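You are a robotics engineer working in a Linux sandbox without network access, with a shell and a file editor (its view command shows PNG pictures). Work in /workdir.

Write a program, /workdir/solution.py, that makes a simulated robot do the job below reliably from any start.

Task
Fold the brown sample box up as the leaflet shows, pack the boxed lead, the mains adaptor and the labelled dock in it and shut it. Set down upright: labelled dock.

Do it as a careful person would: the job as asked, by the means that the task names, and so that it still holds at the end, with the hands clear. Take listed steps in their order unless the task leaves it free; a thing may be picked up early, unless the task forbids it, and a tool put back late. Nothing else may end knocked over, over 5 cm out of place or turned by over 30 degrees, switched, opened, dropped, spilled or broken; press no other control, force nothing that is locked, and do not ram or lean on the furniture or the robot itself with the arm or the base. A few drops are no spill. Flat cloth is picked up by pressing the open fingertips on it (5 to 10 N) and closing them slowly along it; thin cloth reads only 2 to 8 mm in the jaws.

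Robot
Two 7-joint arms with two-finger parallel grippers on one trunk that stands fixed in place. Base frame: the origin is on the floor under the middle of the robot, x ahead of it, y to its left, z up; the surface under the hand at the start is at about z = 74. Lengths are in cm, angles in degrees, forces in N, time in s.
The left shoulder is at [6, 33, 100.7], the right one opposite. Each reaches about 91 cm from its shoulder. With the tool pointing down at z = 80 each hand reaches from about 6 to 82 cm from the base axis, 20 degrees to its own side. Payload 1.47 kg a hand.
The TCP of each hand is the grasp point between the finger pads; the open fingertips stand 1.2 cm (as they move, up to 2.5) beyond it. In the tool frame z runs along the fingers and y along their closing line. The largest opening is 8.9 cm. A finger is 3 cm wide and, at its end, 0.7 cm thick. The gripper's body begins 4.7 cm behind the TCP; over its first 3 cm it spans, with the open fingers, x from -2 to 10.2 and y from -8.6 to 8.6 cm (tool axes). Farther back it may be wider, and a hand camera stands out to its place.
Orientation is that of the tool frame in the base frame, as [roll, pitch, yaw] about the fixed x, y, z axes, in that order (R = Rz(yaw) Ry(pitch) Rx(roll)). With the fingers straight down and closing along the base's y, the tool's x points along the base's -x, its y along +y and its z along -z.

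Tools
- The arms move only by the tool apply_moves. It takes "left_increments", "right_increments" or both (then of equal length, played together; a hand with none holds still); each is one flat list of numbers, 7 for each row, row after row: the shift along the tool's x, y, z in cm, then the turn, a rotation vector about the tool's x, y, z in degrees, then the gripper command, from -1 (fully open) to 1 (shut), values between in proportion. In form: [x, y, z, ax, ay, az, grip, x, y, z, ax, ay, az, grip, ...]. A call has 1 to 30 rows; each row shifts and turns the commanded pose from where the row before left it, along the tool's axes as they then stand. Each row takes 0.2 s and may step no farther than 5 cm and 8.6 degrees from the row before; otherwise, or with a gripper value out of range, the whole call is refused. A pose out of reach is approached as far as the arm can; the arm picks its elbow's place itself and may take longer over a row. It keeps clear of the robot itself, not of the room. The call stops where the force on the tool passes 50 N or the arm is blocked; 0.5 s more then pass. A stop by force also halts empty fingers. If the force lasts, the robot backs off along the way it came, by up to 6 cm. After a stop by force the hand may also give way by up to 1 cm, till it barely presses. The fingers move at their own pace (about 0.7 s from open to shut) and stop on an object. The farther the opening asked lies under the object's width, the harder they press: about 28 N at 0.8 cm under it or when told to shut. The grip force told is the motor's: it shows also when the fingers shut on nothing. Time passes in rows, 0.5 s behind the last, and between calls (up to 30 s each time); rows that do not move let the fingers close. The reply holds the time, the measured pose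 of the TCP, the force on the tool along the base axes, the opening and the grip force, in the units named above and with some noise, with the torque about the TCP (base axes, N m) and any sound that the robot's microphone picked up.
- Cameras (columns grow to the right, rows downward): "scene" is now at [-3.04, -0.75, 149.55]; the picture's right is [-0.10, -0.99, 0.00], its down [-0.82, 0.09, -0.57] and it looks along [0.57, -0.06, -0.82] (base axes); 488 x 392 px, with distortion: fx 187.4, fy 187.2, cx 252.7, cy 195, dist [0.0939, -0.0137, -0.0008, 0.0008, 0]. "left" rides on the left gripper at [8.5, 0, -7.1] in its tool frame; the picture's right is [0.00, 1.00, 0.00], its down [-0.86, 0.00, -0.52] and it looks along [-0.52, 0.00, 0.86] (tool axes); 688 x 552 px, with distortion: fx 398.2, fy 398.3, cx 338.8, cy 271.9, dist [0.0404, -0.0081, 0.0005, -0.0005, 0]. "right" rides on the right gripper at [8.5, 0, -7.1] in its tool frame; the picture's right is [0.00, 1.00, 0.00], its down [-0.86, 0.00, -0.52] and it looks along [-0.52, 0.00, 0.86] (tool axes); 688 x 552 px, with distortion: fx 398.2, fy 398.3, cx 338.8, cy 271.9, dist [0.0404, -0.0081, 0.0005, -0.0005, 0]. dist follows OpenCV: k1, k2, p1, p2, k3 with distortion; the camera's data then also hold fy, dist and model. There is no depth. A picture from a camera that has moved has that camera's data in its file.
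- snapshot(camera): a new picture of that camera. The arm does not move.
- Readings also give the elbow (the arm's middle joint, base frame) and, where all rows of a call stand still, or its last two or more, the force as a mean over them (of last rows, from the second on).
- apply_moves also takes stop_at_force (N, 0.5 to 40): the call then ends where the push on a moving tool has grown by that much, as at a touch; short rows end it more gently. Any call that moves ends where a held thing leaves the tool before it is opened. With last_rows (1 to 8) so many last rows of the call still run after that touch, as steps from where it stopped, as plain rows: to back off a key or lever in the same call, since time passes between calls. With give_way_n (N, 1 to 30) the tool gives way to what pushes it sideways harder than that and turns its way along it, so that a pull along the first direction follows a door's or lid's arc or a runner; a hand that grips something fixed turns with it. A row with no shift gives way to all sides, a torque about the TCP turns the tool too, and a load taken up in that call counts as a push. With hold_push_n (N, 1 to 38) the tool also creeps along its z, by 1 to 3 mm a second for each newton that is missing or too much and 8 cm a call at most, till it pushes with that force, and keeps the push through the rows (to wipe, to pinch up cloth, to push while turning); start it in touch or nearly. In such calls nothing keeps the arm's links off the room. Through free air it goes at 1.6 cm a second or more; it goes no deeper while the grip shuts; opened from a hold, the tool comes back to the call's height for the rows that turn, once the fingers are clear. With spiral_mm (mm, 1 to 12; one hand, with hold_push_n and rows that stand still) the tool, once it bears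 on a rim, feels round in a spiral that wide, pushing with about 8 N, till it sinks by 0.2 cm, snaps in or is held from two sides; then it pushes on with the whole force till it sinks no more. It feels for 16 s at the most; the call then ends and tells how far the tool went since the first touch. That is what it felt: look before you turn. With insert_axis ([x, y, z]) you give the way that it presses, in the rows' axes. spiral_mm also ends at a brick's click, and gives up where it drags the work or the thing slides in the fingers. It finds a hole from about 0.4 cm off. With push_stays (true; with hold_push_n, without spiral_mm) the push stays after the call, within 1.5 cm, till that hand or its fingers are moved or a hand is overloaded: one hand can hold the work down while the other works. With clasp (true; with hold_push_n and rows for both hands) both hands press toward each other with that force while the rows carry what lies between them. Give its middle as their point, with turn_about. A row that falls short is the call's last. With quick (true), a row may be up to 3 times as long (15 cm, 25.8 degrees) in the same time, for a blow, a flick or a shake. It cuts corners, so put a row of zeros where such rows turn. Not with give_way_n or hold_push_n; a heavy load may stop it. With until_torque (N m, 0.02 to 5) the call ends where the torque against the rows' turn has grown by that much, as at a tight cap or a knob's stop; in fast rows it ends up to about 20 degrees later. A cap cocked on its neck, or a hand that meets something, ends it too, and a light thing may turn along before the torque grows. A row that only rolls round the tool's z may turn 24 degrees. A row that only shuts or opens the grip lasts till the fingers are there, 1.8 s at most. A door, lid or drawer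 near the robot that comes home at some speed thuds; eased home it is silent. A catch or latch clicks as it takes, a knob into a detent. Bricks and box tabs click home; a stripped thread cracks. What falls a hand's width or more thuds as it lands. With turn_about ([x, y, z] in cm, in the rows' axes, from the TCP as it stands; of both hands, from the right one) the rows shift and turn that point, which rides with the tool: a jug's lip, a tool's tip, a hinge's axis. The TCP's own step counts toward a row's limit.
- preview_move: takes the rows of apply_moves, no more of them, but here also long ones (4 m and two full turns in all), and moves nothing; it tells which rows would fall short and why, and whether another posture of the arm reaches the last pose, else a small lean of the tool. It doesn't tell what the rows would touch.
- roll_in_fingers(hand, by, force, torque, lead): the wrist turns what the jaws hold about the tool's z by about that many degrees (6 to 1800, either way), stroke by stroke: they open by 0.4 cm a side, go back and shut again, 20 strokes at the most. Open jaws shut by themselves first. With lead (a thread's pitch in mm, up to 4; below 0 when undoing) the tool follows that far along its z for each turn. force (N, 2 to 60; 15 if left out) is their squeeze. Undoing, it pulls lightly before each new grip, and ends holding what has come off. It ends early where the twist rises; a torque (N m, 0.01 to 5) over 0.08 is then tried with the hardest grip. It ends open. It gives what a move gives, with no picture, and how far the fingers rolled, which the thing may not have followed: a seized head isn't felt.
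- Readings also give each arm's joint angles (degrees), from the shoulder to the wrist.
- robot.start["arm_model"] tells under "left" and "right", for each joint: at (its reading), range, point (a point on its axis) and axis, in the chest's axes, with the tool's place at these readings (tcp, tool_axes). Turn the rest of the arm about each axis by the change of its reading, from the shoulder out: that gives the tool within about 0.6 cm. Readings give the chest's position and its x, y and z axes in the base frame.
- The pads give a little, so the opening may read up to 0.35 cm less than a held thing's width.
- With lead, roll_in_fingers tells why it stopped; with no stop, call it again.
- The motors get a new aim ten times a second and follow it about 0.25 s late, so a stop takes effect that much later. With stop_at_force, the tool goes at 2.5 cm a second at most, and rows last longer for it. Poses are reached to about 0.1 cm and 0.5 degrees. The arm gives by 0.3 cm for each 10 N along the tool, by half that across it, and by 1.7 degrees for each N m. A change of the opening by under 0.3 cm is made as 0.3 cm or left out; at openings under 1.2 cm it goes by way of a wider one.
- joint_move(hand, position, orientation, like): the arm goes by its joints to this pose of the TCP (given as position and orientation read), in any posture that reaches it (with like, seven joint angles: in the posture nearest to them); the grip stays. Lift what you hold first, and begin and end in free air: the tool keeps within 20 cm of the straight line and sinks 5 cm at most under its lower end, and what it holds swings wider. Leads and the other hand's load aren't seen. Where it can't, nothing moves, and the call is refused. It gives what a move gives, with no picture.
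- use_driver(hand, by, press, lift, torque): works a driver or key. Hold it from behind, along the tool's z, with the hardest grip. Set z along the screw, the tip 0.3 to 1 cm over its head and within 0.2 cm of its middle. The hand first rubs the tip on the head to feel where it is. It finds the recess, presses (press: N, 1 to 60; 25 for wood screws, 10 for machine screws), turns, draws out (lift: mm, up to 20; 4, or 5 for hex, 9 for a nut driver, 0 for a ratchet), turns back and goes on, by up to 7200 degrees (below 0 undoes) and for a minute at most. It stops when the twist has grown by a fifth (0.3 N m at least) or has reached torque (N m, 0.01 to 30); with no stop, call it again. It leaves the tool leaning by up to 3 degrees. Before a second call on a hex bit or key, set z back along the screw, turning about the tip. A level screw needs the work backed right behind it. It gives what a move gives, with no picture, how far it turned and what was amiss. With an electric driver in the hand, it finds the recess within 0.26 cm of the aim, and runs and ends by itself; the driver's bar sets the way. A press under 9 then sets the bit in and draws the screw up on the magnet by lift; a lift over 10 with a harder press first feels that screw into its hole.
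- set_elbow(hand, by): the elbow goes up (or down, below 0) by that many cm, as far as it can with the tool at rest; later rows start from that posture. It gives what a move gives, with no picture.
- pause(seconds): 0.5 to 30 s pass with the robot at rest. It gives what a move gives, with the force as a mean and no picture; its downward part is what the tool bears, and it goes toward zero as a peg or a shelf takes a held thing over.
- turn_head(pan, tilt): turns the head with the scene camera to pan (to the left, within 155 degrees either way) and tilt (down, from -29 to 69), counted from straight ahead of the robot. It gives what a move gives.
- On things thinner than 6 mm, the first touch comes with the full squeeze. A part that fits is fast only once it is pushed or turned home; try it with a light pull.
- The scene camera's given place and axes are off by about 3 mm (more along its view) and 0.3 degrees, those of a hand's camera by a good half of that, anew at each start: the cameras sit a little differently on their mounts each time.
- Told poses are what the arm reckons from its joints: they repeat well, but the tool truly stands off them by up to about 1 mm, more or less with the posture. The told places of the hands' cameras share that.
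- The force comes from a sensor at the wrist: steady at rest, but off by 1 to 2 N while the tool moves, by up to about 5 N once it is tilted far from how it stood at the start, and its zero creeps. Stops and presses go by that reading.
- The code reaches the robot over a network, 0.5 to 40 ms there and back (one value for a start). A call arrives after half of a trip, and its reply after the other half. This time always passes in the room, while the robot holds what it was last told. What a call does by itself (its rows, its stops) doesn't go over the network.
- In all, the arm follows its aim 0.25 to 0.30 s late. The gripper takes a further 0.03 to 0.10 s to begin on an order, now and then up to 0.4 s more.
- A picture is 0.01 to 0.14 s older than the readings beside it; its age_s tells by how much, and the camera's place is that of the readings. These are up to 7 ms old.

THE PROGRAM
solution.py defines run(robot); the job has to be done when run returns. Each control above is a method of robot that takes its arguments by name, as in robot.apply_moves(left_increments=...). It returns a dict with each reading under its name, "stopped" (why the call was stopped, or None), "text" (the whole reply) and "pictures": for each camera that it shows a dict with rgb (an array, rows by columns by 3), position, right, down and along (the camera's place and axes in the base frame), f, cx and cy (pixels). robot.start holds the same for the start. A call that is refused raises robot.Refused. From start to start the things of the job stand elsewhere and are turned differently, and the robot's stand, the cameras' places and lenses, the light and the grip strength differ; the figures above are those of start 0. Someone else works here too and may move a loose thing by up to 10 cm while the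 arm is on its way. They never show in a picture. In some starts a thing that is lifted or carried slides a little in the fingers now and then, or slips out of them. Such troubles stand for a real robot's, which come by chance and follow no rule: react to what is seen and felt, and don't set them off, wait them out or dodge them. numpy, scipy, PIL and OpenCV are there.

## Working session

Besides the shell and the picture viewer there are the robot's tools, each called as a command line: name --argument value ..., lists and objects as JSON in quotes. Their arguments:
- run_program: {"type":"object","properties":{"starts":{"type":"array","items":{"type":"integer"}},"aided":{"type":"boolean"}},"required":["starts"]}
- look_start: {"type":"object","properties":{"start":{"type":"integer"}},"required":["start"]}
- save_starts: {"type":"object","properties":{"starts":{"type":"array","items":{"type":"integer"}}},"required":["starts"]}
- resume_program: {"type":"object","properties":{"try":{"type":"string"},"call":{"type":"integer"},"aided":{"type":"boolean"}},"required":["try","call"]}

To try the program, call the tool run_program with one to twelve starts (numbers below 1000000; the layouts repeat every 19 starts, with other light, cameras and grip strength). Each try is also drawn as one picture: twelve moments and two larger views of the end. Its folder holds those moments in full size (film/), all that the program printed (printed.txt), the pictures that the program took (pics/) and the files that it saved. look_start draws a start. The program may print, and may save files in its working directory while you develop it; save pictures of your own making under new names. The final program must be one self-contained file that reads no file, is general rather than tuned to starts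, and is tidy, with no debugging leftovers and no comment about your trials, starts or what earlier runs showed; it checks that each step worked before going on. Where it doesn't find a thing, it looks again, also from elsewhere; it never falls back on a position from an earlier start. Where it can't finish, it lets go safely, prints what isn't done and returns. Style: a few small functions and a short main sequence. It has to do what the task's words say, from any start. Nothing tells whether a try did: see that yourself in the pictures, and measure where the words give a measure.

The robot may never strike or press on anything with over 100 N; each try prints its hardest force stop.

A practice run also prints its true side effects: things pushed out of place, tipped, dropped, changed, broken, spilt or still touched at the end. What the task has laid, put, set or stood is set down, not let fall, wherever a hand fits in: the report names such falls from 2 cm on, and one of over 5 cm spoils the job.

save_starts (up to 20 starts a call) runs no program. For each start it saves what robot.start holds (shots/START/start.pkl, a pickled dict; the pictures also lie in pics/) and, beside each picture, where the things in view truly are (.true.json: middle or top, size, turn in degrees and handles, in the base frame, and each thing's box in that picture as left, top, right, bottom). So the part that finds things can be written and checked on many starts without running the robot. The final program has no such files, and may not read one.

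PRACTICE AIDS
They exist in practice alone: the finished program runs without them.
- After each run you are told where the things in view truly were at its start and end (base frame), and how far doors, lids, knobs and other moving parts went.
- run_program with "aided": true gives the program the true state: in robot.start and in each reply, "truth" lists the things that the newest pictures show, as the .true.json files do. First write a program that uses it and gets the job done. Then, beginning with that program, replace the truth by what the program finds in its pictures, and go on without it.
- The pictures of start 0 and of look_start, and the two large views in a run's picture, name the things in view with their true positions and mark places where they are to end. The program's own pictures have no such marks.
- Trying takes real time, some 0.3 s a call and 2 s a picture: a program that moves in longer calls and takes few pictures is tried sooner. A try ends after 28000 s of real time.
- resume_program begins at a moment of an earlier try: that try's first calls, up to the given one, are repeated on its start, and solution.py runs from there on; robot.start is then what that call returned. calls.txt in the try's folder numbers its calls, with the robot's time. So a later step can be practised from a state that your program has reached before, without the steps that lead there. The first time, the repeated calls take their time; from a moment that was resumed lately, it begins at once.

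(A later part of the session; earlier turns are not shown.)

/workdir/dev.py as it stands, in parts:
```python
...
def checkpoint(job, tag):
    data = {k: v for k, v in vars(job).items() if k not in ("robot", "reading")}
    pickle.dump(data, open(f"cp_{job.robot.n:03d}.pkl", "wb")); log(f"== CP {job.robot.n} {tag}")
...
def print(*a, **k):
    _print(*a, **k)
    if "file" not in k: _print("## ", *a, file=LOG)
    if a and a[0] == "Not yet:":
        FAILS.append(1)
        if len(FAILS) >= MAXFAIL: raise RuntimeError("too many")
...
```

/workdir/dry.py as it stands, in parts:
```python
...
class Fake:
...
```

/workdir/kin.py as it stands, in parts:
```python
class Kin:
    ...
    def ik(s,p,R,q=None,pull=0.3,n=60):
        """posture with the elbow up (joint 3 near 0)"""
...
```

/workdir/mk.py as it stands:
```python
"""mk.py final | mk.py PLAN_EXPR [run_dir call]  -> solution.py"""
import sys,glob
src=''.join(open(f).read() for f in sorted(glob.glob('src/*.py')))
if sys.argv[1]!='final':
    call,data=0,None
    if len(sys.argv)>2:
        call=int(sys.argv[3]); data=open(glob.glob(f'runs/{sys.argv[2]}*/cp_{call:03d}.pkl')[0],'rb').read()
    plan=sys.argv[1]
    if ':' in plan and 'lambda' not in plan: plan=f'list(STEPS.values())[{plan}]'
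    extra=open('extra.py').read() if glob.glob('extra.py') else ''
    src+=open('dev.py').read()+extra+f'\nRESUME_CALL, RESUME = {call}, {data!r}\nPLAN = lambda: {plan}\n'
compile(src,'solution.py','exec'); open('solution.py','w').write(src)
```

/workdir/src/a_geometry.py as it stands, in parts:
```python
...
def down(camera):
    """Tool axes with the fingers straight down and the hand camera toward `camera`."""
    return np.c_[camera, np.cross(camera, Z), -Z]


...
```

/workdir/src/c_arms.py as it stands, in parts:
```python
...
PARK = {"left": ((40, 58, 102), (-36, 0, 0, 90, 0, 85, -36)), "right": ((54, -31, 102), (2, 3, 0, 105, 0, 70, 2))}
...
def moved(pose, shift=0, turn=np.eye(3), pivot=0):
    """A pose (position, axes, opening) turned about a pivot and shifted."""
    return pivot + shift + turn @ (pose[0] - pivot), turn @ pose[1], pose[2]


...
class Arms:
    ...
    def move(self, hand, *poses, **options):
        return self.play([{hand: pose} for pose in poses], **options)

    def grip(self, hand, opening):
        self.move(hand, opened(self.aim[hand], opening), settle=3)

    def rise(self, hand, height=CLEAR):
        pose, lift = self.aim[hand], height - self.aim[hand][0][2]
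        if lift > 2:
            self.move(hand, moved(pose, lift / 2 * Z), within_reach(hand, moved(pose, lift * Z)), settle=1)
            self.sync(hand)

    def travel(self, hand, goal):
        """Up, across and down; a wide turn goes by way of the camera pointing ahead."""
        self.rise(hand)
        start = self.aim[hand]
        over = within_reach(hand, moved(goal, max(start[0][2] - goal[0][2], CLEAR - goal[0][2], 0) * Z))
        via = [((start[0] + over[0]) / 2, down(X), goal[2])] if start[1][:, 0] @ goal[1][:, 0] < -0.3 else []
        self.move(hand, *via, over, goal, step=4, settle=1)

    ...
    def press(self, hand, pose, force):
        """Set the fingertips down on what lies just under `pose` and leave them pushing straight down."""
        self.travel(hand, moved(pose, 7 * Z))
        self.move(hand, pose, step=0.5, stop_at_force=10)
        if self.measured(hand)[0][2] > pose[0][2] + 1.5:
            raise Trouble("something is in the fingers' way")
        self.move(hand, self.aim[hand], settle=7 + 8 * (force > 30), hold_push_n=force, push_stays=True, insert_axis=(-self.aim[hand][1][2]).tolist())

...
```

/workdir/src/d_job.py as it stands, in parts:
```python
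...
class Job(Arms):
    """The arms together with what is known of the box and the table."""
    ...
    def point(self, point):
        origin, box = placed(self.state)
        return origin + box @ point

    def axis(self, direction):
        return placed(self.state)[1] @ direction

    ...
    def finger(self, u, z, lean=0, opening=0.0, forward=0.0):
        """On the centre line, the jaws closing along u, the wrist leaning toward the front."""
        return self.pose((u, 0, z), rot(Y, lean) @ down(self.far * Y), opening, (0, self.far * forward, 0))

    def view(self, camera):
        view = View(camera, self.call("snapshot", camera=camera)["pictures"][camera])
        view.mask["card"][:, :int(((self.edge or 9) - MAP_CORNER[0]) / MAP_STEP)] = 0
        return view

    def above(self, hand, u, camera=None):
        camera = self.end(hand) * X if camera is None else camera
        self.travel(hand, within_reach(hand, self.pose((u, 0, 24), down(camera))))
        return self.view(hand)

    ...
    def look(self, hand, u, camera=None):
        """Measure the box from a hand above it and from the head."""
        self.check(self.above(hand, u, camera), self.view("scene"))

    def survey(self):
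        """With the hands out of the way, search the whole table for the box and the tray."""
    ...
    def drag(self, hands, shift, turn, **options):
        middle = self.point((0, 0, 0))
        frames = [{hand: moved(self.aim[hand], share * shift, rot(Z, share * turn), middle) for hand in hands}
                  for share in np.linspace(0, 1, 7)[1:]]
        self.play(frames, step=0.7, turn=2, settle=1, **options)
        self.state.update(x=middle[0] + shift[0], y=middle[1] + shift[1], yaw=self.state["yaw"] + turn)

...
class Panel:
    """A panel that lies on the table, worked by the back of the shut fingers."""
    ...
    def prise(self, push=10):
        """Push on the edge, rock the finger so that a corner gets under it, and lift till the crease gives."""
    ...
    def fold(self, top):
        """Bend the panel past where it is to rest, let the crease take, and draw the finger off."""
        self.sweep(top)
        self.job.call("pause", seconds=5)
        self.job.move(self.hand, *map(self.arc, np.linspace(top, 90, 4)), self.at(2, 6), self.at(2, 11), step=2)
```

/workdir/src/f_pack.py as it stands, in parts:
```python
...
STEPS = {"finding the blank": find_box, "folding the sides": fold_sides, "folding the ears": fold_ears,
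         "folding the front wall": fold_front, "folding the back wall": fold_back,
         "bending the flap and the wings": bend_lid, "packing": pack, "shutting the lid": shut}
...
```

View /workdir/v.png

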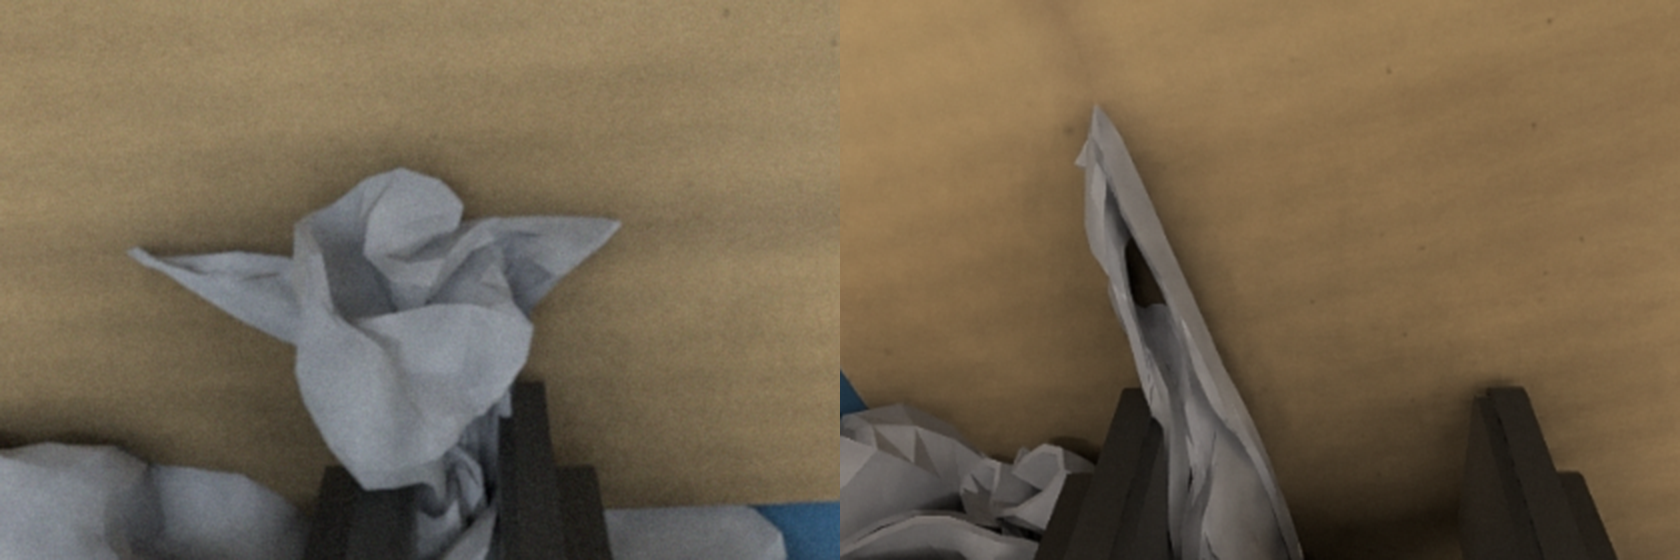

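```bash
cd /workdir; cat kin.py; cat > k7.py <<'E'
exec(open('dry.py').read().split("VERB=0")[0])
for I,(x,y,yaw) in ((6,(48.8,29.3,-121)),(9,(50.9,33.8,-103))):
    F=Fake(I); job=Job(F)
    for shift in (3,6,9):
        job.state.update(x=x,y=y,yaw=yaw); p=job.point((shift,0,0)); job.state.update(x=p[0],y=p[1])
        for u in (-10,-18,-21):
            for name,pose in (("fin40",job.finger(u,0.5,40)),("fin55",job.finger(u,0.5,55))):
                q,e=F.K['right'].ik(pose[0],pose[1],np.radians([50,45,0,70,0,40,80]))
                print(I,shift,u,name,np.degrees(q).round(0),round(e,1))
E
python3 k7.py; grep -h "travel<press<pin" runs/055_start10/log.txt | grep " r\[" | cut -c1-150 | tail -8
```

```text
class Kin:
    def __init__(s,start,h):
        m=start['arm_model'][h]; C=np.array(start['chest position']); s.h=h
        s.q0=np.radians(m['at']); s.pt=np.array(m['point'])+C; s.ax=np.array([unit(a) for a in m['axis']])
        s.tcp=np.array(m['tcp'])+C; s.R0=Rot.from_matrix(np.array(m['tool_axes']).T).as_matrix(); s.lim=np.radians(m['range']); s.lim[3,0]=np.radians(19)
    def fk(s,q):
        Rs=Rot.from_rotvec(s.ax*(q-s.q0)[:,None]).as_matrix()
        R=np.eye(3); t=np.zeros(3); pts=[]; axs=[]
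        for i in range(7):
            pts.append(R@s.pt[i]+t); axs.append(R@s.ax[i])
            t=t+R@(s.pt[i]-Rs[i]@s.pt[i]); R=R@Rs[i]
        return R@s.tcp+t,R@s.R0,np.array(pts),np.array(axs)
    def ik(s,p,R,q=None,pull=0.3,n=60):
        """posture with the elbow up (joint 3 near 0)"""
        if q is None:
            d=p-25*R[:,2]-s.pt[0]; az=np.arctan2(d[1],d[0])*s.ax[0,2]
            q=np.array([az,0,0,1.5,0,1.4,0.])
            _,Q,_,axs=s.fk(q); x=R[:,0]
            q[6]=np.arctan2(np.cross(Q[:,0],x)@axs[6],Q[:,0]@x)
        q=q.copy()
        for it in range(n):
            pp,Q,pts,axs=s.fk(q)
            e=np.r_[(p-pp)/30,Rot.from_matrix(R@Q.T).as_rotvec()]
            J=np.r_[np.cross(axs,pp-pts).T/30,axs.T]
            Ji=J.T@np.linalg.inv(J@J.T+1e-3*np.eye(6))
            g=np.zeros(7); g[2]=-q[2]*pull*(it<n*0.7)
            d=Ji@e+g-Ji@(J@g); d*=min(1,0.4/max(1e-9,np.abs(d).max()))
            q=np.clip(q+d,s.lim[:,0],s.lim[:,1])
        return q,np.linalg.norm(e)*30
6 3 -10 fin40 [55. 66.  2. 67.  8.  8. 79.] 0.0
6 3 -10 fin55 [ 52.  69.   3.  74. -11. -18.  94.] 0.0
6 3 -18 fin40 [55. 78.  3. 42.  0. 19. 85.] 3.2
6 3 -18 fin55 [55. 96.  7. 21.  0.  9. 81.] 2.3
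6 3 -21 fin40 [55. 78.  3. 42.  0. 19. 85.] 6.1
6 3 -21 fin55 [53. 82.  6. 45. -0. -2. 82.] 4.2
6 6 -10 fin40 [54. 60.  3. 79.  7.  2. 78.] 0.0
6 6 -10 fin55 [ 52.  64.   2.  85. -10. -24.  95.] 0.0
6 6 -18 fin40 [55. 91.  3. 20.  1. 30. 84.] 0.3
6 6 -18 fin55 [53. 82.  7. 48.  3. -5. 78.] 0.0
6 6 -21 fin40 [55. 78.  3. 42.  0. 19. 85.] 3.2
6 6 -21 fin55 [55. 96.  7. 21.  0.  9. 81.] 2.3
6 9 -10 fin40 [52. 55.  5. 89.  4. -4. 80.] 0.0
6 9 -10 fin55 [ 52.  60.   1.  94. -10. -29.  94.] 0.0
6 9 -18 fin40 [56. 71.  1. 56.  7. 13. 80.] 0.0
6 9 -18 fin55 [ 51.  73.   5.  66.  -9. -13.  91.] 0.0
6 9 -21 fin40 [55. 91.  3. 20.  1. 30. 84.] 0.3
6 9 -21 fin55 [53. 82.  7. 48.  3. -5. 78.] 0.0
9 3 -10 fin40 [53. 91. 15. 19.  6. 35. 57.] 0.7
9 3 -10 fin55 [56. 80.  4. 41. 67. 15.  8.] 0.0
9 3 -18 fin40 [51. 78. 15. 42.  1. 22. 61.] 7.8
9 3 -18 fin55 [46. 85. 32. 42.  2.  7. 45.] 5.8
9 3 -21 fin40 [52. 78. 15. 42.  1. 22. 62.] 10.6
9 3 -21 fin55 [48. 85. 30. 42.  1.  7. 47.] 8.6
9 6 -10 fin40 [55. 72.  1. 51. 35. 23. 39.] 0.0
9 6 -10 fin55 [34. 78. 39. 65. 10. -2. 31.] 0.0
9 6 -18 fin40 [50. 79. 16. 42.  2. 23. 59.] 5.1
9 6 -18 fin55 [52. 96. 32. 19.  3. 18. 44.] 3.9
9 6 -21 fin40 [51. 78. 15. 42.  1. 22. 61.] 7.8
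9 6 -21 fin55 [46. 85. 32. 42.  2.  7. 45.] 5.8
9 9 -10 fin40 [54. 64.  3. 65. 42. 17. 30.] 0.0
9 9 -10 fin55 [ 26.  76.  40.  75. -24.  -7.  60.] 0.0
9 9 -18 fin40 [50. 79. 17. 42.  3. 23. 58.] 2.4
9 9 -18 fin55 [51. 95. 31. 20.  9. 18. 40.] 0.2
9 9 -21 fin40 [50. 79. 16. 42.  2. 23. 59.] 5.1
9 9 -21 fin55 [52. 96. 32. 19.  3. 18. 44.] 3.9
197 438s apply  travel<press<pin r[66.4  1.6 84.5] F[ 0.  -0.1  0.6] w0.0/21 q[19 45  6 78 31 49 93] e[ 28.8 -24.6 117.9]   
214 478s apply  travel<press<pin r[66.4  1.7 84.6] F[-0.1 -0.5  0.5] w0.0/22 q[19 45  6 78 31 50 93] e[ 28.9 -24.6 117.7]   
232 525s apply  travel<press<pin r[60.7  1.9 84.1] F[-0.2 -0.5  0.7] w0.0/22 q[18 38 14 88  7 48 23] e[ 26.6 -24.9 120.7]   
304 696s apply  travel<press<pin r[55.6 13.8 90.6] F[ 0.2 -0.3 -0.1] w0.0/21 q[ 50  50 -14  55  10  77  38] e[ 23.3 -14.1 115.8]   
344 794s apply  travel<press<pin r[59.3 23.4 83.7] F[-0.4 -0.6  0.6] w0.0/21 q[29 57 19 67 27 35 18] e[ 28.9 -18.1 112.5]   
374 860s apply  travel<press<pin r[59.  18.3 84. ] F[-0.5 -0.3  0.4] w0.0/21 q[33 52 10 68 16 46 28] e[ 27.4 -17.9 114.9]   
420 959s apply  travel<press<pin r[46.8 18.  83.9] F[ 0.  -0.2  0.6] w0.0/21 q[ 31  34  20 101  12  28  36] e[ 22.7 -21.  122.2]   
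540 1210s apply  travel<press<pin r[46.5 -6.  90.7] F[ 0.2 -0.2  0.7] w0.0/22 q[ 40   7  -6 119   1  54  32] e[ 13.1 -27.9 129.1]   
```

```bash
cd /workdir; grep -l "left the tool" runs/0[45]*/log.txt | while read f; do grep -H "left the tool" $f | grep -E "carry|set_down|pick" | sed -e 's/  */ /g' | cut -c1-260; done; echo; grep -h "ITEM" runs/0[45]*/log.txt | awk '{print $NF}' | sort | uniq -c; ls runs/0[45]*/log.txt | xargs grep -l "ITEM" | wc -l
```

```text
runs/047_start3/log.txt:484 1080s apply carry<pack_item<pack r[ 56.4 -34.4 84.6] F[ 0. 0.8 -0.3] w3.1/0 {dock[ 56.9 -35.2 76.8 124. 0. ]} STOP stopped in row 5 (right hand): the held thing left the tool; the commanded pose is now the measured one 
runs/055_start2/log.txt:410 930s apply set_down<carry<pack_item r[47.4 21.2 87.4] F[-0.3 0.1 0.2] w4.1/0 {lead[ 47.3 21.1 75.3 -89. 0. ]} STOP stopped in row 12 (right hand): the held thing left the tool; the commanded pose is now the measured one !! heard: th

    375 0)
28
```

```bash
cd /workdir; cat > extra.py <<'E'

def shirt_test(job):
    n = int(os.getcwd().split("start")[-1])
    six = n % 19 == 6
    job.survey()
    job.press("right", job.finger(12, 0.7, 6), 12)
    job.press("left", job.finger(-26, 0.9, -6), 12)
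    job.drag(PARK, job.axis(X) * (10 if six else 7.5), 0, hold_push_n=12, push_stays=True)
    if six: job.rise("left")
    if six: job.move("left", moved(job.aim["left"], job.axis(X) * -8))
    job.press("right", job.finger(-17.5 if six else -10, 0.6, 36), 25)
    checkpoint(job, "pinned")
    job.look("left", -30, -X)
    if six:
        panel = Panel(job, "left", (-31.26, {6: -7, 25: -7.8}[n]), -X, 5.44)
    else:
        panel = Panel(job, "left", ({9: -22.5, 28: -24.5}[n], 10.7), Y, 5.6)
    panel.prise()
    job.view("left")
    checkpoint(job, "prised")
    panel.fold(110 if six else 135)
    job.above("left", -27, X)
    checkpoint(job, "folded")
    job.grip("left", 7)
    job.travel("left", job.pose((-40, 3, 11) if six else (-32, 15, 11), down(X), 7))
    job.move("left", job.pose((-40, 3, 2) if six else (-32, 15, 2), down(X), 7), step=0.5, stop_at_force=6)
    job.grip("left", 0)
    job.view("left")
    job.press("right", job.finger(10, 0.6, 6), 20)
    job.drag(["right"], 7 * job.axis(X), 0, hold_push_n=20)
    job.view("left")
    job.grip("left", 5)
    job.rise("left")
    job.view("left")

def plan():
    n = int(os.getcwd().split("start")[-1])
    return [shirt_test] if n % 19 in (6, 9) else list(STEPS.values())
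E
python3 mk.py 'plan()'
```

```text
(no output)
```

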